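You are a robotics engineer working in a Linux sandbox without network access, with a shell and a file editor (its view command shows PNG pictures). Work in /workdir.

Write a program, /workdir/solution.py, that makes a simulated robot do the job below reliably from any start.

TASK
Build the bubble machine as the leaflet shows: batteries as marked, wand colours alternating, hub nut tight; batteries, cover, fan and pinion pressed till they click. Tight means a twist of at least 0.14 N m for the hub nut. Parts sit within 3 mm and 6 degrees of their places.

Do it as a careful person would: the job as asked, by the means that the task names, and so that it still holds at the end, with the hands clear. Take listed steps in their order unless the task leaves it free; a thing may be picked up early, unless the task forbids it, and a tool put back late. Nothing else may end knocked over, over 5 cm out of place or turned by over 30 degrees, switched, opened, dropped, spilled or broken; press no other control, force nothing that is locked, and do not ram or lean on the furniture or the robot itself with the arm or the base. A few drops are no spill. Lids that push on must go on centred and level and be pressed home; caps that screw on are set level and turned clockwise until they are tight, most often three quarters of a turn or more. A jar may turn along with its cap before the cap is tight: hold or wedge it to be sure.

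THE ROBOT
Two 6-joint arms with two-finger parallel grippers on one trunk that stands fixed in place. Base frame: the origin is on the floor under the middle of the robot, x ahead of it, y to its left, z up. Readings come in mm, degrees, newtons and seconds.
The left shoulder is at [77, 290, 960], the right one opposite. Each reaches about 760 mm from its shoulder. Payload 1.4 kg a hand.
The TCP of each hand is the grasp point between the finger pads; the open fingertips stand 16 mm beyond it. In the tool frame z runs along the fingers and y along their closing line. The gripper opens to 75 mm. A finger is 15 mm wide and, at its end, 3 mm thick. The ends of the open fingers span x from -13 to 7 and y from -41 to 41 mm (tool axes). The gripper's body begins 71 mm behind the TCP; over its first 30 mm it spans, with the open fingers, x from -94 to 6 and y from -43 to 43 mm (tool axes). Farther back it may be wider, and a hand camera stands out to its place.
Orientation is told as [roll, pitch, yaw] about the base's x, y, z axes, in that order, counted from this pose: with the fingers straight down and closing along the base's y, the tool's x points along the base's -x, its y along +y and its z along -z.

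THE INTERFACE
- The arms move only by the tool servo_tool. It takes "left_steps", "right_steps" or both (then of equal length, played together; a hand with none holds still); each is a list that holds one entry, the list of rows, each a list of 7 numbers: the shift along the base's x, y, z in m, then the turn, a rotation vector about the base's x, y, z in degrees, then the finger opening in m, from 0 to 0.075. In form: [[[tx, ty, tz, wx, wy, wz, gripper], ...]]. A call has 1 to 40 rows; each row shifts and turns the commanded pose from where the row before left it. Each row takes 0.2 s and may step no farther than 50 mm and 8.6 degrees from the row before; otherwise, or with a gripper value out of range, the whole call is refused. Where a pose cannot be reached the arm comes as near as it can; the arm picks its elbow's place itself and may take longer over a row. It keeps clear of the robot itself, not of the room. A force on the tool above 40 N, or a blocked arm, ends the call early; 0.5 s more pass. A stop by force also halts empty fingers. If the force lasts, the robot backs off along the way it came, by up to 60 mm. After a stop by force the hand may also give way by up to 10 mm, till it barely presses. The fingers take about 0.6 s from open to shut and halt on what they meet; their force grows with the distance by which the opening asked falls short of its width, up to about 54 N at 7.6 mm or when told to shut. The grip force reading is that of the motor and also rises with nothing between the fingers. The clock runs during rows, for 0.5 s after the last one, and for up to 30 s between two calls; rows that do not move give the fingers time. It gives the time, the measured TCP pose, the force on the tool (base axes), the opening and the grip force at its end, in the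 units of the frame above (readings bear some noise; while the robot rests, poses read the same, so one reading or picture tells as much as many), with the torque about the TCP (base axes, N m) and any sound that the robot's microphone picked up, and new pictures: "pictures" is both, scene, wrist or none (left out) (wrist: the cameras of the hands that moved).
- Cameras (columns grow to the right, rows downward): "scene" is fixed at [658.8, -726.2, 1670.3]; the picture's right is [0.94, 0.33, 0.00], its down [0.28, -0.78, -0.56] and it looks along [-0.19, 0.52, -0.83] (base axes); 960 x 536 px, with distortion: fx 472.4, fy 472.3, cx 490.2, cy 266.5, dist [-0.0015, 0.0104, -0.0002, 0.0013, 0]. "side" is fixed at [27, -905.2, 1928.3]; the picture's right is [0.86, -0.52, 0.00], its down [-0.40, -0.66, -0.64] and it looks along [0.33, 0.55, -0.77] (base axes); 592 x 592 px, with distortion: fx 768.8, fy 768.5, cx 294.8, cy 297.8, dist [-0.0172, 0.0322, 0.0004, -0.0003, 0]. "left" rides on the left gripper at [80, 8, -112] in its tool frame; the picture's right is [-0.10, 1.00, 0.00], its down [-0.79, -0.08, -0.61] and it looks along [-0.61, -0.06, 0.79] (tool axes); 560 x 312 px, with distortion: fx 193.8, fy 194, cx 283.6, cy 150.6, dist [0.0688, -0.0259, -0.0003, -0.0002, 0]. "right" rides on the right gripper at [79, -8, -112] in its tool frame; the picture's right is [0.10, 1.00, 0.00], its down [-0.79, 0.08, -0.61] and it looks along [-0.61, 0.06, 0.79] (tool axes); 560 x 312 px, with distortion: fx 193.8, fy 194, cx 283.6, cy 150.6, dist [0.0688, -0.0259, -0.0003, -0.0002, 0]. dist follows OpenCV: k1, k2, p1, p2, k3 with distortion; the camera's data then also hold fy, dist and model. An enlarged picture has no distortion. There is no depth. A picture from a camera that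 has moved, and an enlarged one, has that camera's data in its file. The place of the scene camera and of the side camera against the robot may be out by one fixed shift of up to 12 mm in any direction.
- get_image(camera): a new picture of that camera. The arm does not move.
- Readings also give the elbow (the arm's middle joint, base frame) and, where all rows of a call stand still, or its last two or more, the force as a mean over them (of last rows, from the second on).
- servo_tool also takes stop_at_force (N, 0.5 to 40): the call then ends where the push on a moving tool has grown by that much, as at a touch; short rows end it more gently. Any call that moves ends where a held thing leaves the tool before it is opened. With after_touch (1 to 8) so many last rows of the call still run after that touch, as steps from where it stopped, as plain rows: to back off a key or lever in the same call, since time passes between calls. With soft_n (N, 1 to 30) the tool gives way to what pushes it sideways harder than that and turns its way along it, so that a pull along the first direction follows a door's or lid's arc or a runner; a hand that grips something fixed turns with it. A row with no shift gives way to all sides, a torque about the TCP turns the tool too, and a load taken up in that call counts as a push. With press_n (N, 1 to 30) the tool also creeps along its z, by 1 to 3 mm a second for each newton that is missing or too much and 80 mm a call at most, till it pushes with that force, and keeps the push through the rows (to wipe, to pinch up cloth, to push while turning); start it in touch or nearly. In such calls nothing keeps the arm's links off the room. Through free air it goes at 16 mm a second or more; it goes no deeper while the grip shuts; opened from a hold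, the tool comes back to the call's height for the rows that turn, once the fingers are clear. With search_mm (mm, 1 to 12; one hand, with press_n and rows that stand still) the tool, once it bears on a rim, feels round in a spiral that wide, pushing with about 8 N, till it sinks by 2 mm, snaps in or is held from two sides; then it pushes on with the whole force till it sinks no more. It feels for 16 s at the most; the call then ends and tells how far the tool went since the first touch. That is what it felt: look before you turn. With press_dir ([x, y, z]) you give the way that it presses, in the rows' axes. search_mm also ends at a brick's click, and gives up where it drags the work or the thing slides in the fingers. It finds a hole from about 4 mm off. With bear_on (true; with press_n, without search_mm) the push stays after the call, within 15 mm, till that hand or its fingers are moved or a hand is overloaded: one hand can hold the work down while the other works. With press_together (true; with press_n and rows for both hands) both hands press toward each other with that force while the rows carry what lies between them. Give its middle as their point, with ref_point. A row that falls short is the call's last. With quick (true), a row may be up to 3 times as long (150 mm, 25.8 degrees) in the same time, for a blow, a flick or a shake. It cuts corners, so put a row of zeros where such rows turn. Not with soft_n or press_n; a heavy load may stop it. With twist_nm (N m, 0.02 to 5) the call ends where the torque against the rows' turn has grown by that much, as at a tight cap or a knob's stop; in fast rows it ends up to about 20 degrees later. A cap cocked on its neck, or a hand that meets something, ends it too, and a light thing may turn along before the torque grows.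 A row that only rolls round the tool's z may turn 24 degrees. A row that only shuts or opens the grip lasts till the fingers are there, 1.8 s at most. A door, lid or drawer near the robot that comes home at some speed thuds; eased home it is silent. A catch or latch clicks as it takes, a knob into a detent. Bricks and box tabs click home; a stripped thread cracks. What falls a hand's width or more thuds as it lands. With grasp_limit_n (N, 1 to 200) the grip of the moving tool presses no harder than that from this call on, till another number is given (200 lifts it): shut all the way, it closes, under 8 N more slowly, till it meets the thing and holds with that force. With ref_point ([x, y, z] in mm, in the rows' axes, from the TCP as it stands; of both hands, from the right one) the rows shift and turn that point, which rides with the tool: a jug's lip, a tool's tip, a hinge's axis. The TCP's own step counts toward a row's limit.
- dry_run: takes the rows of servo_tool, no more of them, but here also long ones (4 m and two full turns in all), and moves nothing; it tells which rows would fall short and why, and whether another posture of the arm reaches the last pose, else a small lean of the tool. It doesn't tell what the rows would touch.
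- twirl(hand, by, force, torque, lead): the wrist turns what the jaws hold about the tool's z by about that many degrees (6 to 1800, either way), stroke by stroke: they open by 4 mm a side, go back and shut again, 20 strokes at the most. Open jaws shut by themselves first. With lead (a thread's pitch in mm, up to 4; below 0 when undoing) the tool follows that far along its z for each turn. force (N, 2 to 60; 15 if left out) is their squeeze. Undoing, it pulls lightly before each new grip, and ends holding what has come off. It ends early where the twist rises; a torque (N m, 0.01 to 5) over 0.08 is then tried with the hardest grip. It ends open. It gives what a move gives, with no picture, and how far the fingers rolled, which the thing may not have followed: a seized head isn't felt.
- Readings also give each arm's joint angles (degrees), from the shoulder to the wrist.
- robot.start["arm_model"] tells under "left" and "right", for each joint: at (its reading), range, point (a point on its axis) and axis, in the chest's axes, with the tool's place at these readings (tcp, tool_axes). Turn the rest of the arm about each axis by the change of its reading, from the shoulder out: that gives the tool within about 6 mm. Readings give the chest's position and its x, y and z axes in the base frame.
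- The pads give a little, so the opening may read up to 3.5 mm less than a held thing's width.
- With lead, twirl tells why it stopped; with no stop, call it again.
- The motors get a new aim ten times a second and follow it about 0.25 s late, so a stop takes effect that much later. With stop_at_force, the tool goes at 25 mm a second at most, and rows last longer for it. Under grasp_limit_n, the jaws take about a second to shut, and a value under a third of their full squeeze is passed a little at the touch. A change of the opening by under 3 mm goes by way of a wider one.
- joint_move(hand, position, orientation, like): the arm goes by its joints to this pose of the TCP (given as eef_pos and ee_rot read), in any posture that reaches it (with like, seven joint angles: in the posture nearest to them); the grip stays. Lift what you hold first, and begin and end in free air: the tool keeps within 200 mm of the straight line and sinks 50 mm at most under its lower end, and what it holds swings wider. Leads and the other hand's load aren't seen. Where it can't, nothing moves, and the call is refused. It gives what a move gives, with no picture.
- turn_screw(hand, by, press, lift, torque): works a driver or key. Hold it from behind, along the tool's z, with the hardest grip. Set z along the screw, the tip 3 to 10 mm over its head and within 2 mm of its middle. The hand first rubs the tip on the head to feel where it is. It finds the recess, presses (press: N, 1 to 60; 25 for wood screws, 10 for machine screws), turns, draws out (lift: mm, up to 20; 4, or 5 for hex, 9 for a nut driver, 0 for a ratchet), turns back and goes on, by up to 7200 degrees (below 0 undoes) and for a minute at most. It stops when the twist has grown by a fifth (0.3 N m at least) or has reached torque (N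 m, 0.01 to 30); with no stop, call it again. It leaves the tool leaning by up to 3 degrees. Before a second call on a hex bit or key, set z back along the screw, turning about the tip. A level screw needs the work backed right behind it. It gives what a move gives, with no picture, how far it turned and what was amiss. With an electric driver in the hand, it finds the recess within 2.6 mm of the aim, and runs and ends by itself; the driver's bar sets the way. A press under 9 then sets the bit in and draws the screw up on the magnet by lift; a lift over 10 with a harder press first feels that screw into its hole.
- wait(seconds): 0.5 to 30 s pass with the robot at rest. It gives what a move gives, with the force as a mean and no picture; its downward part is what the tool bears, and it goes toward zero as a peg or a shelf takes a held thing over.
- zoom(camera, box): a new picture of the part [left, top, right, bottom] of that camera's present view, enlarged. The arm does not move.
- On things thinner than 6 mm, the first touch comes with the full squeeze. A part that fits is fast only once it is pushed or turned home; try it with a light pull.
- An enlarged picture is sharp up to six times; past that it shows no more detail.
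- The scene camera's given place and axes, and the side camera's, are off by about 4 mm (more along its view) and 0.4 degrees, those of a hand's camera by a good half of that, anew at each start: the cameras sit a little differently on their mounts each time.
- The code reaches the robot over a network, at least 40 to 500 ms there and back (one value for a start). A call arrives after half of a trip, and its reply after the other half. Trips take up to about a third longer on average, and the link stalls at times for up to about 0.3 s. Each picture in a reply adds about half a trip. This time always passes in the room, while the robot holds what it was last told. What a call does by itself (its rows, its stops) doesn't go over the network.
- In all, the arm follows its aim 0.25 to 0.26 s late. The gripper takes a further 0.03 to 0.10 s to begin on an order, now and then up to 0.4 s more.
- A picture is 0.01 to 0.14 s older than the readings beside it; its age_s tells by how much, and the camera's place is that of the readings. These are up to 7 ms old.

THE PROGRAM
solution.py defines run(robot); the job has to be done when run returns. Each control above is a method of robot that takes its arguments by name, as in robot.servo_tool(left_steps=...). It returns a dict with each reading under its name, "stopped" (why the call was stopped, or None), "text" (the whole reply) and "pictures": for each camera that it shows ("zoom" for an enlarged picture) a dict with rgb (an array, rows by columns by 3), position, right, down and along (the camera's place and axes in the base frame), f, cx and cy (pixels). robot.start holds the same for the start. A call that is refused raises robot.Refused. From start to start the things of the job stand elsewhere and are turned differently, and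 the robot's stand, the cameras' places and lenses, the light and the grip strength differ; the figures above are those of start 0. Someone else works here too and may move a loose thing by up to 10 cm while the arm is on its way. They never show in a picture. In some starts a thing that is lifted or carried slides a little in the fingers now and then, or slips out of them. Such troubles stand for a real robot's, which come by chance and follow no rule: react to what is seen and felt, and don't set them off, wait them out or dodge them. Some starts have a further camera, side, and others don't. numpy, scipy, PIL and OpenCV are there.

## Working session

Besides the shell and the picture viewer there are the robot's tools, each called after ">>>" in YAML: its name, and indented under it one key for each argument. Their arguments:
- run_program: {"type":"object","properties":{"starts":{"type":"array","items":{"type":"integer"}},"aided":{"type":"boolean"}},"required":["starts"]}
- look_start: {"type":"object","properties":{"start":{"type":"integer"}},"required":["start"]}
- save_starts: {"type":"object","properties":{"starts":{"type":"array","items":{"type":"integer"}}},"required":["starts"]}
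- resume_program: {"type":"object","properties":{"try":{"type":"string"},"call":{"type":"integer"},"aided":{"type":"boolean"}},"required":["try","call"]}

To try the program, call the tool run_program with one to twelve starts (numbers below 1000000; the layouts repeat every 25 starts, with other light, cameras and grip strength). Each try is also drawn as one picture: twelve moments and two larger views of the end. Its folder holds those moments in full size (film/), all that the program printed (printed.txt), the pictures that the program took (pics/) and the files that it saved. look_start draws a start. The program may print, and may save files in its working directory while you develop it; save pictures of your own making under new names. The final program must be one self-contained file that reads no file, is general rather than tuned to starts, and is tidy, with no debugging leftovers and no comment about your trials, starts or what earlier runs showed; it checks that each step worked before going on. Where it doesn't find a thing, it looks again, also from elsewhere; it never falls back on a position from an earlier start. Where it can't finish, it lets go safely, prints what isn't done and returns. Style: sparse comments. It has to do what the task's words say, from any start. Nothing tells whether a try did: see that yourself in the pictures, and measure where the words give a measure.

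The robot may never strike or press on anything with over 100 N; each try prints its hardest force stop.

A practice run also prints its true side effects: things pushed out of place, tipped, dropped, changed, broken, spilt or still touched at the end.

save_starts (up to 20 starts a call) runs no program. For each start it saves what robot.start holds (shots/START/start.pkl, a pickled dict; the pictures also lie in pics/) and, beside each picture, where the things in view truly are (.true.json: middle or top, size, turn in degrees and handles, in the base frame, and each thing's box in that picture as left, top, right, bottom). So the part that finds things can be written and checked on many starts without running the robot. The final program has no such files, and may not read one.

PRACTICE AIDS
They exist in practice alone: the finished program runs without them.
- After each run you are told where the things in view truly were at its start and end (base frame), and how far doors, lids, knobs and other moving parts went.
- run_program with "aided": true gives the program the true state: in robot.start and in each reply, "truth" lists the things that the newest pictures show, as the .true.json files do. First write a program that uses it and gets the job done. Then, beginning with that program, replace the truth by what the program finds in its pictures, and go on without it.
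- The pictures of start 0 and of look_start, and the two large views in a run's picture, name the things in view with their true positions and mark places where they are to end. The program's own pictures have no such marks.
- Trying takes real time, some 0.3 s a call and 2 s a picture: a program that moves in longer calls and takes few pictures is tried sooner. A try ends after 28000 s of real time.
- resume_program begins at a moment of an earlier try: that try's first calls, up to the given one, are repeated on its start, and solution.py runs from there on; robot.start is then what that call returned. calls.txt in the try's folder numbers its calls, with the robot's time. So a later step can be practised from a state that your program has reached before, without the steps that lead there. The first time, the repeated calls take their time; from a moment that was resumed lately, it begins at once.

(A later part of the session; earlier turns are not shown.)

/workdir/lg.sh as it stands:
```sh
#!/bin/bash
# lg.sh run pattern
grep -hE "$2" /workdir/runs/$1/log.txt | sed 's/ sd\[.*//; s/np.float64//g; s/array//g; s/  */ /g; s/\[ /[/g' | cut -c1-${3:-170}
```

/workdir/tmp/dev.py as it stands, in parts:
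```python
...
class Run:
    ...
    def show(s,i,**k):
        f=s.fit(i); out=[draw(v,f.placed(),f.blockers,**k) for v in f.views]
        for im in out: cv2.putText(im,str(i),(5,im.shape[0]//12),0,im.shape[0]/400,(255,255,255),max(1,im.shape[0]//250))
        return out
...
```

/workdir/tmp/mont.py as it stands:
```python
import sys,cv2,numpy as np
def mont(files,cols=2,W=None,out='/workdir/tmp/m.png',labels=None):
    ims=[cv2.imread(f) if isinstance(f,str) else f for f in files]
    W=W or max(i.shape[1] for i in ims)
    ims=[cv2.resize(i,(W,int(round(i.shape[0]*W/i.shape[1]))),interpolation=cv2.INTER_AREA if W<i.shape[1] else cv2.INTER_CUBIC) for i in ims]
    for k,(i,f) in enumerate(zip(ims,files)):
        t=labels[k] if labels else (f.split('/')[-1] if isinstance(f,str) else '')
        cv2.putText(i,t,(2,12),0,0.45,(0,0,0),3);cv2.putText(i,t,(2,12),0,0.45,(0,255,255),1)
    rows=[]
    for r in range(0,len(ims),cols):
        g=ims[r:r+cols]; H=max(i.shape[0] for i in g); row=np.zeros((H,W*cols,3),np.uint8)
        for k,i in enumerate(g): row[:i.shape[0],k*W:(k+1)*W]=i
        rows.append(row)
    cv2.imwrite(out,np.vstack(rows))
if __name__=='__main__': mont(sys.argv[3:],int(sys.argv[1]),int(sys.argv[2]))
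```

```bash
cd /workdir; cat src/h_bench.py src/i_build.py
```

```text
# ---------------------------------------------------------------- the work bench

SURE = 0.25
PARKS = ({"left": ((220, 480, 990), 40), "right": ((220, -480, 990), -40)},
         {"left": ((230, 240, 1000), -15), "right": ((190, -130, 1000), 50)})


class Bench:
    """Keeps track of what stands where, and brings the arms from place to place."""

    def __init__(self, robot):
        self.robot = robot
        self.arms = [Arm(robot, hand) for hand in HANDS]
        self.cameras = {name: View(picture) for name, picture in robot.start["pictures"].items() if name not in HANDS}
        self.registered = set()
        self.fitted, self.loose = [], []

    @property
    def things(self):
        return self.fitted + self.loose

    def other(self, arm):
        return self.arms[arm is self.arms[0]]

    def apart(self, arm, path):
        """How near an arm comes to the other one along these joint angles."""
        there = self.other(arm).bones().reshape(-1, 1, 3)
        return min(norm(arm.bones(q).reshape(-1, 3) - there, axis=2).min() for q in path)

    def room(self, arm, T):
        """The gap that the hand and its load keep from the table and from all on it."""
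        points = hand_points(max(arm.width, arm.opening))[::3]
        if arm.load:
            points = np.vstack([points, carry(arm.load.T, arm.load.kind.points)])
        points = carry(T, points)
        return min(clearance(points, self.things).min(), points[:, 2].min() - TABLE - 42)

    def travel(self, arm, goal):
        """Up, across and down."""
        start = arm.pose()
        for height in np.arange(min(start[2, 3], goal[2, 3], 985), 1000, 15):
            over = [shift(z=max(height - T[2, 3], 0)) @ T for T in (start, arm.nudge @ goal)]
            ends = [arm.solve(arm.within_reach(T)) for T in over]
            across = list(np.linspace(*ends, int(abs(ends[1] - ends[0]).max() / 2.5) + 2))
            if all(self.room(arm, arm.pose(q)) > 16 for q in across):
                break
        legs = [[arm.q] + arm.line(start, over[0], 8), across, across[-1:] + arm.line(over[1], arm.nudge @ goal, 8)]
        if self.apart(arm, sum(legs, [])) < 125:
            self.park(self.other(arm))
        path = [q for leg in legs if abs(leg[-1] - leg[0]).max() > 0.05 for q in arm.glide(leg)]
        arm.nudge = np.eye(4)
        arm.follow(path, rest=1)

    def park(self, arm, parks=PARKS[0]):
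        goal = tool(*parks[arm.hand])
        if norm(pos(goal) - pos(arm.pose())) > 30:
            self.travel(arm, goal)

    def locate(self, arm, views, things, doubt=(2.0, 0.5), radius=0):
        """Measures where a hand is among these things, and puts its views right."""
        frame = shift(*pos(arm.pose()))
        blockers = [each.held().body for each in self.arms if each.load]
        fit = Fit(views, [thing.body for thing in things], frame, np.repeat(doubt, 3), blockers)
        fit = fit.search(radius, keep=2) if radius else fit.refine((1.0, 0.6, 0.35))
        log("locate", fit, arm.hand)  #D
        if fit.score > 0.2:
            arm.assume(inv(fit.change()) @ arm.pose())
            for view in views:
                view.T = inv(fit.change()) @ view.T
        return fit

    def calibrate(self, arm):
        """Learns an arm's flaws by looking at the base from several sides."""
        base = self.fitted[0]
        radial = heading(base.middle - SHOULDER[arm.hand])
        side = np.sign(SHOULDER[arm.hand][1])
        good = 0
        for yaw, lean, distance in ((0, 10, 290), (35, 15, 240), (-30, 10, 240), (0, 30, 260), (15, 0, 260), (-15, 20, 250)):
            self.travel(arm, arm.facing(base.middle, radial + side * yaw, lean, distance + 40 * (good == 0)))
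            view = arm.look()
            fit = Fit([view], [base.body], shift(*pos(arm.pose())), [20, 20, 15, 5, 5, 5])
            turns = itertools.product((-4, 0, 4), repeat=3) if good < 2 else [(0, 0, 0)]
            fit.search(45 if good < 2 else 15, [np.r_[0, 0, 0, w] for w in turns], 5, widths=(4, 3, 2, 1.3, 0.8, 0.5))
            log("calibrate", fit, arm.hand)  #D
            if fit.score < 0.3:
                continue
            arm.assume(inv(fit.change()) @ arm.pose())
            view.T = inv(fit.change()) @ view.T
            fit = self.locate(arm, [arm.look(base.middle[None], 70), view], [base], (5, 2))
            if fit.score > 0.35:
                arm.learn(arm.pose(), 4 * inv(fit.information))
                good += 1
            if good == 4:
                return
        if good < 2:
            raise Setback(f"the {arm.hand} hand's camera does not find the base")

    def watch(self, worker, thing):
        """Brings the other hand's camera to where it sees a thing from the side; None if there is no such place."""
        arm = self.other(worker)
        sight = unit(pos(worker.pose() @ worker.mount) - thing.middle)
        points = carry(thing.T, thing.kind.points[::4])

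        def cost(T):
            q, eye = arm.solve(T), pos(T @ arm.mount)
            ahead = unit(carry(inv(T @ arm.mount), thing.middle))
            if slack(q) < 6 or abs(ahead[0]) > 0.17 or ahead[2] < 0.95 or self.apart(arm, [q]) < 140:
                return np.inf
            hidden = np.any([each.kind.shape.hides(carry(inv(each.T), points), carry(inv(each.T), eye))
                             for each in self.fitted], 0)
            return 2 * (unit(eye - thing.middle) @ sight) ** 2 + norm(eye - thing.middle) / 300 + 2 * hidden.mean()

        poses = [arm.facing(thing.middle, *how) for how in itertools.product(range(-120, 121, 15), (8, 22), (290, 340, 400))]
        costs = [cost(T) for T in poses]
        now = cost(arm.pose())
        for k in np.argsort(costs):
            if costs[k] + 0.4 >= now:
                break
            if self.room(arm, poses[k]) > 20 and self.apart(arm, np.linspace(arm.q, arm.solve(poses[k]), 12)[1:]) > 135:
                self.travel(arm, poses[k])
                return arm
        return arm if now < np.inf else None

    def overlook(self, camera, box):
        view = View(self.robot.zoom(camera=camera, box=box)["pictures"]["zoom"])
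        view.T, view.doubt = self.cameras[camera].T, 0.0
        for arm in self.arms:
            arm.mask_arm(view)
        return view

    def register(self, camera):
        """Finds the base in a fixed camera's picture, and by it the camera's true place."""
        wide = View(self.robot.get_image(camera=camera)["pictures"][camera])
        for arm in self.arms:
            arm.mask_arm(wide)
        for guess in self.fitted[:1] or spot(wide, [BASE])[:3]:
            base = Thing(BASE, shift(z=TABLE + DECK - guess.T[2, 3]) @ upright(guess.T))
            view = self.overlook(camera, wide.box(carry(base.T, BASE.points), 30))
            fit = Fit([view], [base.body], view.T, [8, 8, 12, 0.6, 0.6, 0.6]).search(
                35 * view.scale(base.middle), cell=2.0, widths=(3, 2, 1.3, 0.8, 0.5, 0.35))
            log("register", fit, camera)  #D
            if fit.score > 0.3:
                self.cameras[camera].T = inv(fit.change()) @ view.T
                self.registered.add(camera)
                self.fitted = self.fitted or [base]
                return

    def missing(self):
        """The kinds of which fewer have been found than the kit has."""
        found = collections.Counter(thing.kind for thing in self.things if thing.score > SURE)
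        return list(collections.Counter(step[0] for step in STEPS) - found)

    def review(self, view, near=None, toppled=False):
        """Forgets the things that a view shows to be gone, and adds those that were missing."""
        shares = colour_shares(view.rgb)
        for thing in list(self.loose):
            if in_view(view, thing, self.things) > 0.9 and thing.kind.radius * view.scale(thing.middle) > 12:
                inside = silhouette(view, thing)
                if sum(shares[name][inside] for name in thing.kind.colours).mean() < 0.2:
                    log("gone", None, thing.kind.name)  #D
                    self.loose.remove(thing)
        sure = [thing for thing in self.things if thing.score > SURE]
        found = [thing for thing in spot(view, self.missing(), sure, near, toppled) if thing.score > 0.16]
        wanted = collections.Counter(step[0] for step in STEPS) - collections.Counter(each.kind for each in self.fitted)
        things = [each for each in self.loose if each in sure] + distinct([each for each in self.loose if each not in sure] + found)
        self.loose = [each for kind, n in wanted.items() for each in [thing for thing in things if thing.kind is kind][:n]]

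    def scan(self, camera, toppled):
        """Looks over the table through a fixed camera, tile by tile."""
        wide = self.cameras[camera]
        grid = np.array(list(itertools.product(range(220, 821, 30), range(-750, 751, 30), [TABLE])))
        grid = grid[np.min([norm((grid - SHOULDER[hand])[:, :2], axis=1) for hand in HANDS], 0) < 790]
        grid = grid[wide.shows(wide.project(grid), 12)]
        grid = grid[norm(grid - self.fitted[0].middle, axis=1).argsort()]
        pixels = wide.project(grid)
        size = wide.size * min(wide.scale(grid[0]) / 1.3, 0.9)
        covers = (abs(pixels[:, None] - pixels) < size / 2 - 35 * wide.scale(grid)[:, None]).all(2)
        left = np.linspace(1, 0.1, len(grid)) ** 2
        while (covers @ left).any() and self.missing():
            best = (covers @ left).argmax()
            left[covers[best]] = 0
            corner = np.clip(pixels[best] - size / 2, 0, wide.size - size)
            self.review(self.overlook(camera, [int(n) for n in np.r_[corner, corner + size]]), toppled=toppled)

    def survey(self, toppled=False):
        """Looks for the base and for all parts that are missing."""
        for parks in PARKS:
            for arm in self.arms:
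                self.park(arm, parks)
            for camera in self.cameras:
                if camera not in self.registered:
                    self.register(camera)
                if camera in self.registered:
                    self.scan(camera, toppled)
                if not self.missing():
                    return


# ---------------------------------------------------------------- building

class Builder(Bench):
    def prepare(self):
        self.survey()
        if not self.fitted:
            raise Setback("the base is not to be seen")
        base = self.fitted[0]
        for arm in self.arms[::-1]:
            self.travel(arm, arm.facing(base.middle, heading(base.middle - SHOULDER[arm.hand]), 10, 330))
            arm.find_fingers()
            log("fingers", None, gap(arm.told_mount, arm.mount))  #D
            self.calibrate(arm)
            log("flaws", None, arm.flaws)  #D
        self.area = cv2.convexHull(np.float32([thing.middle[:2] for thing in self.things]))[:, 0]

    def around(self, thing, distance):
        return [each for each in self.things if norm(each.middle - thing.middle) < distance + each.kind.radius]

    def measure(self, arm, thing, doubt):
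        """Corrects a loose thing's pose by a close look; tells whether it is still there."""
        kind = thing.kind
        view = arm.look(carry(thing.T, kind.points), 3 + 2 * doubt)
        others = [each.body for each in self.around(thing, 130) if each is not thing]
        frame = shift(*thing.middle)
        spin = 4 * (len(kind.yaws(thing.T, 30)) > 1)
        fit = Fit([view], [thing.body], frame, [doubt, doubt, min(doubt, 2.5), 0.4, 0.4, spin], others)
        scale = view.scale(thing.middle)
        fit.search(2 * doubt * scale, keep=2, cell=max(scale / 2, 1))
        if kind.teeth:
            fit = Fit([view], [(kind.detail, fit.placed()[0][1])], fit.placed()[0][1], [1, 1, 1, 0.4, 0.4, 20], others)
            fit.search(scale, [np.r_[np.zeros(5), k * 90 / kind.teeth] for k in range(-2, 2)], 3, widths=(0.5, 0.3, 0.2))
        elif kind.detail is not kind.shape:
            fit.bodies = [(kind.detail, thing.T)]
            fit.refine((0.5, 0.3))
        log("measure", fit, kind.name)  #D
        if fit.score < 0.3:
            return False
        seen = fit.placed()[0][1]
        change = gap(thing.T @ shift(*kind.middle), seen @ shift(*kind.middle))
        thing.T = moved(thing.T @ shift(*kind.middle), change * (1, 1, 0, 0, 0, 1)) @ shift(*-kind.middle)
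        arm.assume(thing.T @ inv(seen) @ arm.pose())
        return True

    def pick(self, thing, move):
        arm, kind, grip = move.arm, thing.kind, move.grip
        planned = thing.T
        top = carry(thing.T, kind.points)[:, 2].max() - carry(move.take, TIP)[:, 2].min()
        arm.opening = 75.0
        self.travel(arm, shift(z=top + 22) @ move.take)
        view = arm.look()
        self.locate(arm, [view], self.around(thing, 200), (4, 0.7), 10)
        self.review(view)
        if thing not in self.loose:
            raise Setback("it has been moved")
        arm.opening = min(grip.width + 2 * grip.room, 75)
        for height, doubt in ((top + 4, 4), (3, 1.5), (0, 1), (0, 1)):
            if not self.measure(arm, thing, doubt):
                self.loose.remove(thing)
                raise Setback("it is not where it was")
            take = kind.nearest(thing.T, planned) @ inv(planned) @ move.take
            for k in range(1 if height else 6):
                miss = carry(take, PAD) - carry(arm.pose(), PAD)
                log("pick miss", None, miss, arm.force)  #D
                if norm(miss) < 1.2:
                    break
                arm.go(shift(z=height) @ take, pace=7, rest=1)
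            if height == k == 0:
                break
        hold = inv(arm.pose()) @ thing.T
        arm.grip(0, grasp_limit_n=30)
        log("gripped", None, arm.width, grip.width, arm.force)  #D
        if abs(arm.width - grip.width + 1) > 3.5:
            arm.grip(grip.width + 2 * grip.room)
            raise Setback("the grip missed")
        ideal = inv(take) @ thing.T
        off = gap(shift(*PAD), hold @ inv(ideal) @ shift(*PAD))
        arm.load = Thing(kind, moved(shift(*PAD), off * (1, 0, 1, 0, 1, 0)) @ shift(*-PAD) @ ideal)
        self.loose.remove(thing)
        return move.give @ ideal

    def sight(self, arm, goal, watcher, doubt):
        """Measures the hand's place over the base and the part's place in the hand."""
        kind = arm.load.kind
        points = np.vstack([carry(T, kind.points) for T in (arm.held().T, goal)])
        views = [arm.look(points, 12)]
        if doubt > 1:
            views.append(arm.look())
        fit = self.locate(arm, views[::-1], self.fitted, (doubt, doubt / 4), 8 * (doubt > 1))
        if doubt > 1 and fit.score > 0.35:
            T = arm.pose()
            arm.learn(T, 4 * inv(fit.information))
            arm.assume(T)
        views = views[:1]
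        if watcher:
            views.append(watcher.look(points, 25))
            arm.mask_hand(views[1])
            self.locate(watcher, views[1:], self.fitted, (doubt, doubt / 8), 14 * (doubt > 1))
        frame = arm.pose() @ shift(*PAD)
        fit = Fit(views, [(kind.detail, arm.held().T)], frame, [doubt, 0.3, doubt, 0.7, 2 * doubt, 0.7],
                  [thing.body for thing in self.fitted])
        fit.refine((1.0, 0.6, 0.35, 0.25))
        if doubt > 1 or fit.score < 0.75 * arm.load.score:
            slid = Fit(views, fit.bodies, frame, [7, 0.3, 7, 0.7, 10, 0.7], fit.blockers)
            starts = [np.r_[depth * arm.mount[:3, 2] * (1, 0, 1), 0, tilt, 0] for depth in (-6, 0, 6) for tilt in (-14, -7, 0, 7, 14)]
            scale = views[0].scale(pos(frame))
            slid.search(10 * scale, starts, 4, max(scale / 2, 1), (3, 2, 1.3, 0.8, 0.5, 0.35, 0.25))
            log("slid?", slid)  #D
            fit = slid if slid.score > 1.15 * fit.score else fit
        arm.load.score = fit.score
        log("in hand", fit, kind.name)  #D
        arm.load.T = inv(arm.pose()) @ fit.placed()[0][1]
        return views

    def lower(self, arm, goal, entry):
        """Lowers the part step by step till it bears on something; tells how far above its goal that is."""
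        T, point = goal @ inv(arm.load.T), pos(arm.load.T)
        height = aim = arm.held().T[2, 3] - goal[2, 3]
        while aim > -4 and height - aim < 5:
            aim = max(aim - (3.5 if height > entry - 2 else 9), -4)
            arm.go(shift(z=aim) @ T, point, 4)
            height = arm.held().T[2, 3] - goal[2, 3]
            log("lower", None, float(aim), gap(goal, arm.held().T), arm.force)  #D
        return height

    def insert(self, arm, goal, grip):
        kind = arm.load.kind
        self.travel(arm, shift(z=kind.entry + 10) @ goal @ inv(arm.load.T))
        watcher = self.watch(arm, arm.held())
        arm.heard = ""
        for attempt in range(8):
            if attempt % 2 == 0:
                self.sight(arm, goal, watcher, 1 if attempt else 3)
            point = pos(arm.load.T)
            log("aim", None, gap(goal, arm.held().T), arm.force)  #D
            arm.go(shift(z=kind.entry + 5) @ goal @ inv(arm.load.T), point, 4, 1)
            if attempt == 0:
                self.sight(arm, goal, None, 0.7)
            height = self.lower(arm, goal, kind.entry)
            for force in (5, 10, 15, 20, 25) if kind.clicks else (5,):
                arm.push(point, force)
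                height = arm.held().T[2, 3] - goal[2, 3]
                log("press", None, force, gap(goal, arm.held().T), arm.force, arm.moment)  #D
                if arm.heard or height > kind.entry - 2:
                    break
            if arm.heard or height < 1.5:
                break
            log("PECK", None, kind.name)  #D
            arm.go(shift(z=kind.entry + 8) @ goal @ inv(arm.load.T), point, 4, 1)
        else:
            raise Setback("it does not go in")
        arm.push(point, 0)
        self.sight(arm, goal, watcher, 1)
        log("seated", None, gap(goal, arm.held().T), arm.force)  #D
        thing = self.release(arm, grip)
        views = [arm.look(carry(thing.T, kind.points), 25)] + ([watcher.look(carry(thing.T, kind.points), 25)] if watcher else [])
        for each, view in zip((arm, watcher), views):
            arm.mask_hand(view)
            self.locate(each, [view], self.fitted)
        fit = Fit(views, [(kind.detail, thing.T)], thing.T, [2, 2, 2, 3, 3, 3], [each.body for each in self.fitted])
        fit.refine((1.0, 0.6, 0.35, 0.25))
        thing.T = fit.placed()[0][1]
        log("RESULT", fit, kind.name, gap(goal, thing.T))  #D
        self.fitted.append(thing)

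    def release(self, arm, grip):
        thing, arm.load = arm.held(), None
        arm.grip(grip.width + 4)
        top = carry(thing.T, thing.kind.points)[:, 2].max() - carry(arm.pose(), TIP)[:, 2].min()
        arm.go(shift(z=top + 8) @ arm.pose(), pace=7)
        return thing

    def put_down(self, arm, goal, grip):
        self.travel(arm, shift(z=15) @ goal @ inv(arm.load.T))
        self.locate(arm, [arm.look()], self.around(arm.held(), 200), (4, 0.7), 10)
        self.lower(arm, goal, 20)
        thing = self.release(arm, grip)
        thing.T = goal
        self.loose.append(thing)
        return thing

    def fit_part(self, kind, parent, place):
        seat = next(thing.T for thing in self.fitted if thing.kind is parent) @ place
        seat = shift(*pos(seat)) @ rz(yaw_of(seat @ inv(place))) @ shift(*-pos(place)) @ place
        thing = None
        for _ in range(5):
            if thing not in self.loose:
                if all(each.kind is not kind for each in self.loose):
                    self.survey()
                thing = min((each for each in self.loose if each.kind is kind), key=lambda each: each.middle[0], default=None)
            if thing is None:
                raise Setback("it is not to be seen")
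            moves = plan(thing, seat, self.arms, [each for each in self.things if each is not thing], self.area)
            log("PLAN", None, kind.name, [(m.arm.hand, m.grip.width, round(m.cost, 1), m.arm.solve(m.take).round(), m.arm.solve(m.give).round()) for m in moves])  #D
            if not moves:
                raise Setback("no grip reaches it")
            try:
                goal = self.pick(thing, moves[0])
            except Setback as why:
                log("SETBACK", None, why)  #D
                continue
            if len(moves) == 1:
                return self.insert(moves[0].arm, kind.nearest(seat, goal), moves[0].grip)
            thing = self.put_down(moves[0].arm, goal, moves[0].grip)
        raise Setback("it could not be picked up")
```

```bash
cd /workdir; cat src/z_dev.py exp/e8.py; cat tmp/dev.py tmp/ed.py
```

```text
# ---- dev only
import pickle, time, traceback, sys, base64, zlib
np.set_printoptions(precision=2, suppress=True, linewidth=200)
DEV = dict(n=0, t=0.0, fits=[], calls=[], out=None, states={}, b=None)
SHAPE_NAMES = {id(FINGERS): ("fingers", 0)}
for _k in KINDS + [BASE]:
    SHAPE_NAMES[id(_k.detail)] = (_k.name, 1)
    SHAPE_NAMES[id(_k.shape)] = (_k.name, 0)


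def log(tag, fit=None, *words):
    line = f"[{DEV['n']} {DEV['t']:.0f}s] {tag} " + " ".join(f"{w:.2f}" if isinstance(w, float) else str(w) for w in words)
    if fit is not None:
        line += f" #{len(DEV['fits'])} score {fit.score:.2f} n{fit.count} d{fit.d} sd{np.sqrt(np.diag(inv(fit.information)))}"
        DEV["fits"].append(dict(tag=tag, n=DEV["n"], views=[(v.id, v.T.copy(), cv2.imencode(".png", v.blind)[1]) for v in fit.views],
                                bodies=[(SHAPE_NAMES[id(s)], T) for s, T in fit.bodies],
                                blockers=[(SHAPE_NAMES[id(s)], T) for s, T in fit.blockers],
                                frame=fit.frame, prior=fit.prior, d=fit.d, score=fit.score))
    if DEV["out"]:
        DEV["out"].write(line + "\n")
        DEV["out"].flush()


_view_init = View.__init__


def _view(self, picture):
    _view_init(self, picture)
    self.id = picture.get("id")


View.__init__ = _view


class Spy:
    def __init__(self, robot):
        self.robot, self.start, self.Refused = robot, robot.start, robot.Refused

    def __getattr__(self, name):
        def call(**k):
            r = getattr(self.robot, name)(**k)
            DEV["n"] += 1
            DEV["t"] = r.get("t", DEV["t"])
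            for c, p in (r.get("pictures") or {}).items():
                p["id"] = DEV["n"]
            DEV["calls"].append((DEV["n"], name, k, {a: b for a, b in r.items() if a != "pictures"}))
            odd = [l for l in r["text"].split("\n") if not l.startswith(("t:", "left_", "right_", "chest", "left joints", "right joints"))]
            if odd and name not in ("zoom", "get_image"):
                log("SAID", None, " | ".join(odd))
            return r
        return call


def snapshot(b):
    pack = lambda t: t and (t.kind.name, t.T, t.score)
    return pickle.dumps(dict(
        fitted=[pack(t) for t in b.fitted], loose=[pack(t) for t in b.loose], cams={c: v.T for c, v in b.cameras.items()},
        rest={k: v for k, v in b.__dict__.items() if k in ("registered", "area")},
        arms=[{**{k: v for k, v in a.__dict__.items() if k != "robot"}, "load": pack(a.load)} for a in b.arms]))


def checkpoint(b):
    DEV["states"][DEV["n"]] = snapshot(b)


def restore(b, data):
    s = pickle.loads(data)
    kinds = {k.name: k for k in KINDS + [BASE]}
    unpack = lambda t: t and Thing(kinds[t[0]], t[1], t[2])
    b.fitted, b.loose = [unpack(t) for t in s["fitted"]], [unpack(t) for t in s["loose"]]
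    for c, T in s["cams"].items():
        b.cameras[c].T = T
    b.__dict__.update(s["rest"])
    for a, d in zip(b.arms, s["arms"]):
        a.__dict__.update({**d, "load": unpack(d["load"])})


_run = globals().get("run")


def run(robot):
    DEV["out"] = open("log.txt", "w")
    t0 = time.time()
    try:
        globals().get("experiment", _run)(Spy(robot))
    except Exception:
        print(traceback.format_exc()[-200:])
        log(traceback.format_exc())
    finally:
        print(f"calls {DEV['n']} sim {DEV['t']:.0f} wall {time.time() - t0:.0f} cpu {time.process_time():.0f}")
        pickle.dump({k: DEV[k] for k in ("fits", "calls", "states")}, open("log.pkl", "wb"))
def experiment(robot):
    b=Builder(robot)
    b.prepare()
    k=int(robot.start['left_eef_pos'][0]*10)
    for step in {3106:STEPS[:7]}.get(k,STEPS[3:12] if 'side' in robot.start['pictures'] and b.fitted[0].T[1,3]>-105 else STEPS[7:8]+STEPS[9:10]+STEPS[12:19]):
        checkpoint(b)
        b.fit_part(*step)
import glob,json,pickle,sys,time,os
sys.path.insert(0,'/workdir/tmp')
for _f in sorted(glob.glob('/workdir/src/[a-y]_*.py')): exec(compile(open(_f).read(),_f,'exec'))
from mont import mont
np.set_printoptions(precision=2,suppress=True,linewidth=170)
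def loadpic(f):
    f=f[:-4] if f.endswith('.png') else f
    c=json.load(open(f+'.json')); c['rgb']=cv2.imread(f+'.png')[:,:,::-1]; return c
def load(f): return View(loadpic(f))
def draw(view,bodies,blockers=(),k=2,crop=None,col=(0,0,255)):
    im=cv2.resize(view.rgb[:,:,::-1],None,fx=k,fy=k,interpolation=cv2.INTER_CUBIC)
    b=cv2.resize(view.blind,None,fx=k,fy=k,interpolation=cv2.INTER_NEAREST)
    cv2.drawContours(im,cv2.findContours(b,cv2.RETR_LIST,cv2.CHAIN_APPROX_NONE)[0],-1,(255,128,0),1)
    if not bodies: return im
    p,t=outline(view,bodies,blockers); u=(view.project(p)+.5)*k-.5
    for x,y in u: cv2.circle(im,(int(x*16),int(y*16)),12,col,-1,cv2.LINE_AA,4)
    if crop and len(u):
        c=(u.min(0)+u.max(0))/2; r=int((u.max(0)-u.min(0)).max()/2*crop)+4
        im=cv2.getRectSubPix(im,(2*r,2*r),(float(c[0]),float(c[1])))
    return im
def shapefit(make,par,obs,fixed=(),its=(1.5,1.0,0.7,0.5,0.4,0.35,0.35),psig=3.0):
    """obs: list of dict(views,T,frame,sigma)"""
    names=[n for n in par if n not in fixed]; p0=dict(par)
    fits=[Fit(o['views'],[(make(par),o['T'])],o.get('frame',o['T']),o['sigma']) for o in obs]
    for f,o in zip(fits,obs): f.d=o.get('d',np.zeros(6)).copy()
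    for w in its:
        S=make(par); Sp=[make({**par,n:par[n]+1e-4}) for n in names]
        H=np.eye(len(names))/psig**2; g=-np.array([par[n]-p0[n] for n in names])/psig**2
        for f,o in zip(fits,obs):
            f.bodies=[(S,o['T'])]; f.refine((w,)); T=f.placed()[0][1]; rows=[]
            for v in f.views:
                eye=carry(inv(T),pos(v.T)); p,t=S.edges(eye); P=carry(T,p)
                keep=v.shows(v.project(P))&~S.hides(p,eye)
                if keep.sum()<5: continue
                P=P[keep];px,nr=trace(v,P,t[keep]@T[:3,:3].T); sc=v.scale(P); band=np.hypot(w*sc,.7)
                off,cl=nearest_edges(v.tensor(),px,nr,band); wt=cl*np.exp(-.5*(off/band)**2)/(6*(.09+(.15*sc)**2))
                J=[]
                for s2 in Sp:
                    p2=s2.edges(eye)[0]
                    J.append(((v.project(carry(T,p2[keep]))-px)*nr).sum(1)/1e-4 if len(p2)==len(p) else np.zeros(len(px)))
                rows.append(np.c_[f._slopes(v,P,px,nr),np.array(J).T,off,wt])
            if not rows: continue
            rows=np.vstack(rows);A=rows[:,:-2];N=A.T@(A*rows[:,-1:]);b=A.T@(rows[:,-2]*rows[:,-1]);N[:6,:6]+=f.prior;b[:6]-=f.prior@f.d
            X=N[6:,:6]@inv(N[:6,:6]);H+=N[6:,6:]-X@N[:6,6:];g+=b[6:]-X@b[:6]
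        dp=np.linalg.solve(H,g)
        for n,x in zip(names,dp): par[n]+=x
    S=make(par)
    for f,o in zip(fits,obs): f.bodies=[(S,o['T'])]; f.refine((.5,.35))
    print(' '.join(f'{n}={par[n]:.2f}({s:.2f})' for n,s in zip(names,np.sqrt(np.diag(inv(H))))),'scores',np.array([f.score for f in fits]))
    return fits
if os.path.exists('/workdir/tmp/m.png'): os.remove('/workdir/tmp/m.png')
def piclist(run): return [f for f in sorted(glob.glob(run+'/pics/*.png'),key=lambda f:int(os.path.basename(f).split('_')[0])) if '/000_' not in f]
def readpose(st,h):
    T=shift(*st[h+'_eef_pos']);T[:3,:3]=Rotation.from_euler('xyz',st[h+'_ee_rot'],degrees=True).as_matrix();return T@DOWN
def plot(series,size=(300,200),title=''):
    im=np.full((size[1],size[0],3),255,np.uint8);A=np.vstack(series);lo,hi=A.min(0),A.max(0)+1e-9
    for s,c in zip(series,[(0,0,0),(0,0,255),(255,0,0),(0,150,0),(200,0,200),(0,160,200),(150,150,0)]*3):
        u=((np.array(s)-lo)/(hi-lo)*[size[0]-10,-(size[1]-24)]+[5,size[1]-5]).astype(np.int32);cv2.polylines(im,[u],False,c,1,cv2.LINE_AA)
        for x in u: cv2.circle(im,tuple(int(k) for k in x),1,c,-1)
    cv2.putText(im,f'{title} x{lo[0]:.1f}..{hi[0]:.1f} y{lo[1]:.2f}..{hi[1]:.2f}',(2,12),0,.4,(0,0,0));return im
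def truthpose(t):
    T=shift(*t['centre'][:2],t['foot_top_z'][0])@rz(t['yaw'])
    if t['name']=='battery': return shift(*t['centre'])@rz(t['yaw'])@ry(90)
    if 'bubble' in t['name']: return T@shift(-25)
    return T
def truth(n): return [(t['name'],truthpose(t)) for t in json.load(open(glob.glob(f'/workdir/shots/{n}/pics/*scene.true.json')[0]))['things']]
KN={k.name:k for k in KINDS};KN['yellow bubble wand']=YELLOW;KN['pink bubble wand']=PINK
SHAPES={n:k.shape for n,k in KN.items()}
KN['base']=BASE
def log(*a): pass
class Run:
    def __init__(s,name):
        s.dir=glob.glob(f'/workdir/runs/{name}')[0]; s.L=pickle.load(open(s.dir+'/log.pkl','rb'))
        s.files=dict(zip([c[0] for c in s.L['calls'] if c[1] in('zoom','get_image')],piclist(s.dir)))
    def pic(s,n): return load(s.files[n])
    def shape(s,k): return FINGERS if k[0]=='fingers' else (KN[k[0]].detail if k[1] else KN[k[0]].shape)
    def fit(s,i):
        r=s.L['fits'][i]; V=[]
        for n,T,b in r['views']:
            v=s.pic(n); v.T=T; v.blind=cv2.imdecode(b,0); V.append(v)
        f=Fit(V,[(s.shape(k),T) for k,T in r['bodies']],r['frame'],np.ones(6),[(s.shape(k),T) for k,T in r['blockers']]); f.prior=r['prior']; f.d=r['d']; f.score=r['score']; return f
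    def show(s,i,**k):
        f=s.fit(i); out=[draw(v,f.placed(),f.blockers,**k) for v in f.views]
        for im in out: cv2.putText(im,str(i),(5,im.shape[0]//12),0,im.shape[0]/400,(255,255,255),max(1,im.shape[0]//250))
        return out
    def state(s,n=None): return pickle.loads(s.L['states'][n or max(s.L['states'])])
def jointlog(R,h):
    """per servo call: n, list of commanded joints per row, motors after, reply"""
    n=int(R.dir.split('start')[1]); st=R.L.get('start') or pickle.load(open(f'/workdir/shots/{n}/start.pkl','rb'))
    T=readpose(st,h); out=[]
    for k,name,a,r in R.L['calls']:
        if name=='servo_tool' and h+'_steps' in a:
            Q=[]
            for row in a[h+'_steps'][0]:
                T=moved(T,np.r_[np.array(row[:3])*1000,row[3:6]]); Q.append(joints(h,T))
            out.append((k,np.array(Q),joints(h,readpose(r,h)),r))
            if r['stopped']: T=readpose(r,h)
    return out
def canon(h,q):
    s=1 if h=='right' else -1
    return np.array([s*q[0],q[1],q[3],q[4],-s*(q[5]-90),-s*q[6]])
ff=lambda v:' '.join(f'{x:6.2f}' for x in v)
def sub(f,*pairs):
    f='/workdir/src/'+f; s=open(f).read()
    for a,b in pairs:
        if isinstance(a,tuple):
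            i=s.index(a[0]); j=s.index(a[1],i) if a[1] else len(s); s=s[:i]+b+s[j:]
        else:
            assert s.count(a)==1,(f,a,s.count(a)); s=s.replace(a,b)
    open(f,'w').write(s)
```

```bash
cd /workdir; ./lg.sh 013_start0 'RESULT|PECK|SAID|press|PLAN|seated|gripped|SETBACK' 190
```

```text
[47 80s] PLAN battery [('left', 14, (9.6), ([-21., 32., 116., 32., -15., -88.]), ([-30., 57., 66., 41., -8., -58.]))]
[57 97s] gripped 13.10 14 [0.34 0.33 1.49]
[70 121s] press 5 [-0.49 -0.14 3.54 -0.11 0.14 0.12] [1.29 -0.64 6.66] [0.01 0.01 0.02]
[71 122s] SAID heard: snap
[71 122s] press 10 [-1.95 0.37 -1.26 -0.11 0.34 0.17] [0.27 -0.07 8.33] [-0.02 -0.02 0.02]
[74 124s] seated [0.07 0.76 1.21 -0.32 -0.27 -0.02] [0.37 -0.31 1.86]
[78 130s] RESULT battery [0.18 0.67 1.26 -0.48 -0.12 0.18] #34 score 0.64 n227 d[-0.03 0.12 0.1 -0.22 -0.12 -0.14]
[78 130s] PLAN battery [('left', 14, (8.7), ([-14., 43., 97., 37., -15., -74.]), ([-32., 51., 77., 35., -8., -57.]))]
[92 151s] gripped 12.80 14 [0.49 0.05 -0.39]
[103 167s] press 5 [-0.46 0.63 5.01 0.3 0.04 0.13] [-0.2 0.24 5.26] [0. -0.04 0.06]
[104 168s] SAID heard: snap
[104 168s] press 10 [-1.72 1.2 -0.4 0.41 0.33 0.17] [0.29 -0.39 8.42] [0.04 -0.02 -0.06]
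[107 170s] seated [0.14 0.68 1.28 -0.37 -0.07 -0.28] [-0.86 0.25 0.95]
[111 175s] RESULT battery [0.19 0.62 1.32 -0.49 -0.06 0.08] #51 score 0.72 n247 d[-0.03 0.05 0.06 -0.38 -0.05 -0.01]
[111 175s] PLAN cover [('left', 65, (8.3), ([-37., 38., 105., 23., 15., 48.]), ([-30., 56., 66., 40., 10., 31.]))]
[121 193s] gripped 64.60 65 [-0.63 0.89 0.12]
[133 210s] SAID heard: snap
[133 210s] press 5 [-0.83 0.52 -1.64 0.15 0.17 -0.1 ] [1.37 -1.33 5.43] [0.31 0.18 0.04]
[136 212s] seated [0.27 0.34 -2.5 0.01 -0.78 0.4 ] [-0.17 -0.77 0.47]
[140 217s] RESULT cover [-0.1 0.08 -1.93 -0.45 0.78 0.03] #69 score 0.63 n239 d[-0.26 0.36 0.58 1.56 0.45 -0.37]
[140 217s] PLAN gear motor [('left', 28, (11.6), ([19., 21., 145., -26., -6., -5.]), ([-32., 64., 56., 23., -18., -21.]))]
[150 234s] gripped 26.60 28 [1.18 0.75 -0.39]
[162 263s] press 5 [-1. 1.14 -2.71 0.32 -0.03 0.01] [0.23 -0.09 6.34] [-0.01 -0.07 0. ]
[165 265s] seated [0.29 -0.01 0.13 -0.29 -0.61 0.03] [-0.75 0.31 -0.23]
[169 270s] RESULT gear motor [0.56 0.21 0.07 0.11 -1.54 0.08] #86 score 0.52 n540 d[-0.12 0.34 -0.07 1.01 0.05 0.05]
[169 270s] PLAN fan motor [('left', 24, (12.3), ([1., 38., 113., -12., -1., 2.]), ([-46., 68., 49., 24., 10., 15.]))]
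[180 294s] gripped 22.70 24 [-0.21 0.19 0.45]
[190 316s] press 5 [-0.02 -0.72 9.96 -0.27 -0.16 -0.37] [0.44 -0.72 7.33] [0.02 -0.09 0.01]
[190 316s] PECK fan motor
[196 325s] press 5 [1.41 -2.57 9.78 -0.66 -0.41 -0.47] [-0.29 -0.13 5.62] [0.01 -0.11 -0.01]
[196 325s] PECK fan motor
[204 336s] press 5 [2.34 -3.32 9.22 -0.68 -0.67 -0.34] [-0.33 0.18 6.67] [-0.03 -0.02 0.03]
[204 336s] PECK fan motor
[210 344s] press 5 [-3.43 2.18 -0.15 0.53 0.7 -0.47] [-0.17 -0.23 6.22] [0.02 -0.09 0. ]
[213 346s] seated [0.54 -0.79 1.8 -0.94 -0.71 -0.2 ] [-0.27 0.39 -0.12]
[217 352s] RESULT fan motor [0.6 -0.68 1.99 -0.48 -0.88 -0.7 ] #107 score 0.44 n523 d[0. 0.12 0.19 0.48 0.09 -0.51]
[217 352s] PLAN pinion [('left', 13, (11.9), ([26., 15., 149., 4., -39., -69.]), ([-35., 58., 62., 19., -4., -2.]))]
[228 378s] gripped 11.80 13 [-0.29 -0.56 0.71]
[240 402s] press 5 [3.28 -2.37 9.08 -0.59 -0.84 -0.19] [0.33 -0.33 6.05] [0. 0.04 0.03]
[240 402s] PECK pinion
[247 411s] SAID heard: snap
[249 414s] press 5 [-1.26 1.27 -0.21 0.25 0.25 0.08] [-0.93 1.27 8.01] [-0.04 -0.06 -0.02]
[252 416s] seated [-0.48 0.91 1.66 -0.74 -0.55 -0.16] [-0.25 0.32 2.11]
[256 421s] RESULT pinion [0.4 -0.25 0.35 0.21 -1.06 1.19] #124 score 0.48 n346 d[0.7 -1.25 -1.32 0.88 -0.64 1.34]
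[256 421s] PLAN fan [('left', 44, (12.4), ([0., 48., 99., -12., -0., 2.]), ([-47., 61., 60., 14., 11., 14.]))]
[266 439s] gripped 42.90 44 [-1.61 0.23 0.94]
[279 469s] SAID heard: snap
[279 469s] press 5 [-1.38 0.21 -1.03 0.35 0.05 -0.22] [-1.29 1.73 6.94] [-0.02 -0.02 0.02]
[282 471s] seated [-0.07 -0.23 0.35 0.28 -0.17 0.09] [-1.91 1.77 1.6 ]
[286 475s] RESULT fan [-0.02 -0.05 0.26 -0.14 -0.29 0.12] #141 score 0.66 n493 d[-0.05 0.18 -0.1 -0.3 -0.32 0.03]
```

```bash
cd /workdir; ./lg.sh 013_start11 'RESULT|PECK|SAID|press|PLAN|seated|gripped|SETBACK|gone' 190; ls runs/013_start11 runs/013_start11/film
```

```text
[57 69s] PLAN wick holder [('right', 48, (7.3), ([-25., 60., 64., 34., 4., 2.]), ([27., 39., 98., 21., -4., -15.]))]
[67 80s] gripped 46.70 48 [-1.83 1.16 0.22]
[79 106s] press 5 [-4.14 -1.72 1.37 -0.53 0.81 -0.12] [0.93 0.36 2.59] [-0.05 -0.02 0.01]
[82 108s] seated [-0.53 -0.64 -0.13 0.24 -0.14 0.2 ] [-0.57 0.11 0.15]
[86 110s] RESULT wick holder [0.55 -0.65 -0.19 -0.03 -0.13 0.33] #34 score 0.66 n559 d[0.9 -0.59 -0.07 -0.22 0.15 0.13]
[86 110s] PLAN large gear [('left', 22, (10.5), ([12., 56., 75., 11., -1., -3.]), ([-50., 60., 56., 26., 1., 0.]))]
[88 116s] gone large gear
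[88 116s] SETBACK it has been moved
[88 116s] PLAN large gear [('left', 22, (10.6), ([7., 59., 68., 15., 2., 1.]), ([-50., 60., 56., 27., 1., 0.]))]
[98 126s] gripped 20.80 22 [-1.76 -0.15 0.34]
[115 154s] press 5 [-1.93 -0.25 -3.1 -0.12 0.57 -0.24] [-0.37 0.11 5.59] [0.08 -0.03 -0.02]
[118 155s] seated [0.37 -0.19 0.1 -0.39 0.05 -0.32] [-1.56 1.72 0.27]
[122 159s] RESULT large gear [0.29 -0.15 0.02 -0.04 -0.15 -0.3 ] #52 score 0.44 n746 d[-0.07 -0.04 -0.08 0.34 0.2 0.02]
[122 159s] PLAN wand hub [('right', 29, (6.7), ([-6., 53., 79., 32., -2., -12.]), ([19., 34., 94., 36., -4., -18.]))]
[132 170s] gripped 28.10 29 [-1.38 -0.09 0.06]
[147 199s] press 5 [-1.13 -0.25 -0.5 0.03 0.33 0.25] [-0.36 -0.18 6.47] [-0.07 -0.1 0.01]
[150 200s] seated [0.2 -0.01 -0.21 -0.42 0.05 0.02] [-0.29 0.05 1.37]
[154 203s] RESULT wand hub [0.1 -0.08 -0.28 -0.55 -0.33 -0.04] #69 score 0.53 n880 d[-0.13 -0.01 -0.07 -0.32 -0.25 -0.05]
[154 203s] PLAN yellow wand [('right', 5, (9.1), ([11., 16., 141., 26., -13., -94.]), ([16., 45., 74., 53., -8., -44.]))]
[156 209s] gone yellow wand
[164 216s] gripped 3.80 5 [0.1 -0.12 1.05]
[175 228s] press 5 [-0.3 0.24 -2.15 -0.08 -0.01 -0.19] [-0.65 -0.39 4.51] [0.06 0.02 0.02]
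[178 230s] seated [0.03 0.57 -1.75 0.21 -0.28 -0.05] [-1.45 -0.52 0.22]
[182 233s] RESULT yellow wand [-0.16 0.38 -1.2 1. -0.25 0.35] #86 score 0.64 n343 d[-0.08 -0.26 0.55 0.69 0.39 0.4 ]
[182 233s] PLAN pink wand [('right', 5, (8.5), ([50., 28., 123., 27., 10., 63.]), ([16., 40., 82., 58., 11., 75.]))]
[193 254s] gripped 4.10 5 [0.17 -0.15 1.24]
[195 265s] SAID left hand out of reach, approached as far as the arm can: row 24 (row 24: the arm would meet the other arm; short by 5.0 mm and 0.0 degrees)
[204 271s] SAID right hand out of reach, approached as far as the arm can: row 2 (row 2: the arm would meet the other arm; short by 4.0 mm and 1.0 degrees)
[204 271s] press 5 [-0.73 -0.77 -2.9 -0.34 -0.12 0.12] [0.5 0.5 4. ] [0.1 0.01 0.04]
[207 273s] seated [-0.48 -0.35 -1.55 -0.29 0.07 0.72] [0.08 0.33 0.21]
[211 276s] RESULT pink wand [-0.52 -0.46 -1.5 0.04 1.11 0.84] #103 score 0.59 n450 d[0.11 -0.05 0.04 -1.01 0.39 0.13]
[211 276s] PLAN pink wand [('right', 5, (7.5), ([-52., 46., 91., 28., 12., 26.]), ([19., 41., 82., 41., 6., 11.]))]
[223 292s] gripped 3.80 5 [-0.31 0.35 0.37]
[224 297s] SAID heard: thud | stopped in row 21 (right hand): the held thing left the tool; the commanded pose is now the measured one
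runs/013_start11:
calls.txt
film
film.png
log.pkl
log.txt
pics
printed.txt
solution.py

runs/013_start11/film:
00_0s.png
01_20s.png
02_37s.png
03_58s.png
04_80s.png
05_99s.png
06_123s.png
07_150s.png
08_178s.png
09_212s.png
10_252s.png
11_297s.png
```

```bash
cd /workdir; ./lg.sh 013_start1 'RESULT|PECK|SAID|press|PLAN|seated|gripped|SETBACK|gone|in hand|slid|aim' 190
```

```text
[41 63s] PLAN gear motor [('left', 28, (9.1), ([1., 23., 133., -7., 4., 6.]), ([-36., 60., 59., 32., -12., -22.]))]
[58 82s] gripped 26.90 28 [-0.14 -0.04 -0.3 ]
[63 93s] slid? #24 score 0.43 n594 d[2.47 0.15 -2. -0.29 -1.07 0.2 ]
[63 93s] in hand gear motor #25 score 0.40 n603 d[2.21 0.07 -1.4 -0.36 -0.09 0.22]
[63 93s] aim [0.44 4.35 17.51 0.57 -0.26 -0.23] [-0.2 -0.3 -0.3]
[65 96s] in hand gear motor #27 score 0.39 n438 d[-0.39 -0.12 0.46 0.13 -0.88 -0.13]
[69 100s] press 5 [-0.04 0.04 7.11 0.14 -0.01 -0.22] [-1.17 1.31 5.22] [-0.1 0.03 0.07]
[69 100s] PECK gear motor
[70 102s] aim [-1.02 0.15 14.34 0.27 0.36 -0.28] [0.4 0.1 -0.7]
[76 108s] press 5 [-0.2 -0.01 6.9 0. -0.18 -0.19] [0.77 -0.17 5.49] [-0.09 0.1 -0.02]
[76 108s] PECK gear motor
[79 110s] in hand gear motor #30 score 0.42 n591 d[0.61 0.08 -1.13 -0.18 -0.31 0.13]
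[79 110s] aim [-2.46 3.29 12.08 -0.05 0.3 0.54] [0.3 0.4 -2. ]
[85 117s] press 5 [0.01 1.71 7.46 0.29 -0.1 0.07] [0.33 -0.23 6.87] [-0.08 0.12 0.02]
[85 117s] PECK gear motor
[86 118s] aim [-0.95 1.53 15.89 0.47 0.19 0.1 ] [-0.3 1.1 -2.1]
[91 124s] press 5 [-1.57 2.12 6.92 0.64 0.29 -0.22] [-0.53 0.72 4.88] [-0.14 0.07 0.04]
[91 124s] PECK gear motor
[94 125s] in hand gear motor #33 score 0.43 n584 d[-0.02 0.08 -0.01 0.15 -0.02 -0.03]
[94 125s] aim [-0.02 0.73 15.49 0.39 0.4 -0.36] [0.3 -0.5 -1.4]
[99 131s] press 5 [-1.52 2.27 6.71 0.57 0.29 -0. ] [-1.3 1.42 6.12] [-0.15 -0.04 -0.01]
[99 131s] PECK gear motor
[100 133s] aim [-2.83 0.78 12.39 0.48 0.24 -0.17] [0.2 -0.1 -1.3]
[105 138s] press 5 [-1.93 2.31 6.51 0.57 0.29 -0. ] [0.74 0.25 6.17] [-0.13 0.07 -0.04]
[105 138s] PECK gear motor
[108 140s] in hand gear motor #36 score 0.42 n577 d[0.04 0.06 -0.06 -0.04 0.1 0.05]
[108 140s] aim [0.09 0.58 16.5 0.41 0.1 -0.14] [0.2 -0.1 -0.8]
[113 145s] press 5 [-1.66 1.97 6.92 0.54 0.07 -0.11] [0.4 0.37 8.05] [-0.19 -0.01 -0.1 ]
[113 145s] PECK gear motor
[114 147s] aim [0.1 0.2 18.36 0.23 -0.19 -0.16] [-1.5 0.6 -1. ]
[118 151s] press 5 [-2.41 2.43 7.36 0.8 0.42 -0.27] [-2.7 2.13 4.63] [-0.13 -0.05 -0.07]
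[118 151s] PECK gear motor
```

```bash
cd /workdir/tmp; cat > v2.py <<'E'
from dev import *
R=Run('013_start1')
ims=R.show(25,k=2)+R.show(36,k=2)
ims+= [cv2.imread(R.dir+'/film/'+sorted(os.listdir(R.dir+'/film'))[-1])]
mont(ims,2,1400)
E
python v2.py; cat mont.py; cat ../runs/013_start1/printed.txt; cd ..; ./lg.sh 013_start1 'pick miss|measure|gripped' | head -40
```

```text
import sys,cv2,numpy as np
def mont(files,cols=2,W=None,out='/workdir/tmp/m.png',labels=None):
    ims=[cv2.imread(f) if isinstance(f,str) else f for f in files]
    W=W or max(i.shape[1] for i in ims)
    ims=[cv2.resize(i,(W,int(round(i.shape[0]*W/i.shape[1]))),interpolation=cv2.INTER_AREA if W<i.shape[1] else cv2.INTER_CUBIC) for i in ims]
    for k,(i,f) in enumerate(zip(ims,files)):
        t=labels[k] if labels else (f.split('/')[-1] if isinstance(f,str) else '')
        cv2.putText(i,t,(2,12),0,0.45,(0,0,0),3);cv2.putText(i,t,(2,12),0,0.45,(0,255,255),1)
    rows=[]
    for r in range(0,len(ims),cols):
        g=ims[r:r+cols]; H=max(i.shape[0] for i in g); row=np.zeros((H,W*cols,3),np.uint8)
        for k,i in enumerate(g): row[:i.shape[0],k*W:(k+1)*W]=i
        rows.append(row)
    cv2.imwrite(out,np.vstack(rows))
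if __name__=='__main__': mont(sys.argv[3:],int(sys.argv[1]),int(sys.argv[2]))
)
           ~~~~~~~~~~~^^^^^^^^^^^^^^^^^^^^^^^^^^^^^^^^^^^^^^^^^^^^^^^^^^^^^^^
  File "solution.py", line 1428, in insert
    raise Setback("it does not go in")
<run_path>.Setback: it does not go in

calls 119 sim 153 wall 260 cpu 15
[44 68s] measure gear motor #18 score 0.48 n534 d[2.55 0.14 -1.42 0.12 -1.4 0. ]
[44 68s] pick miss [1.16 1.38 -49.81] [0. 0.1 0.2]
[46 70s] measure gear motor #19 score 0.46 n523 d[-0.07 -0.43 0.48 0.08 -0.57 0. ]
[46 70s] pick miss [1.3 0.81 -26.98] [0.1 0.4 1.7]
[48 72s] measure gear motor #20 score 0.45 n504 d[-0.03 -0.45 0.49 -0.15 0.08 0. ]
[48 72s] pick miss [1.3 0.41 -1.5 ] [0.6 0.1 1.1]
[49 73s] pick miss [1.56 0.06 1.3 ] [-0.2 0. 0.6]
[50 74s] pick miss [0.78 0.09 0.2 ] [1.2 -0.1 0.1]
[51 74s] measure gear motor #21 score 0.43 n499 d[0.62 0.28 0.27 -0.09 0.27 0. ]
[51 74s] pick miss [1.4 0.37 0.48] [1.2 -0.1 0.1]
[52 75s] pick miss [-1.4 0.08 -0.86] [-0.6 0.3 0.4]
[53 76s] pick miss [1.98 0.35 1.19] [-1. -0.3 0.5]
[54 77s] pick miss [-1.19 -1.02 -2.35] [0.3 -0.1 -0.4]
[55 78s] pick miss [-1.69 -0.48 -1.35] [-0.8 0.1 1.3]
[56 79s] pick miss [1.61 0.6 1.58] [0. -0.2 0.8]
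[58 82s] gripped 26.90 28 [-0.14 -0.04 -0.3 ]
```

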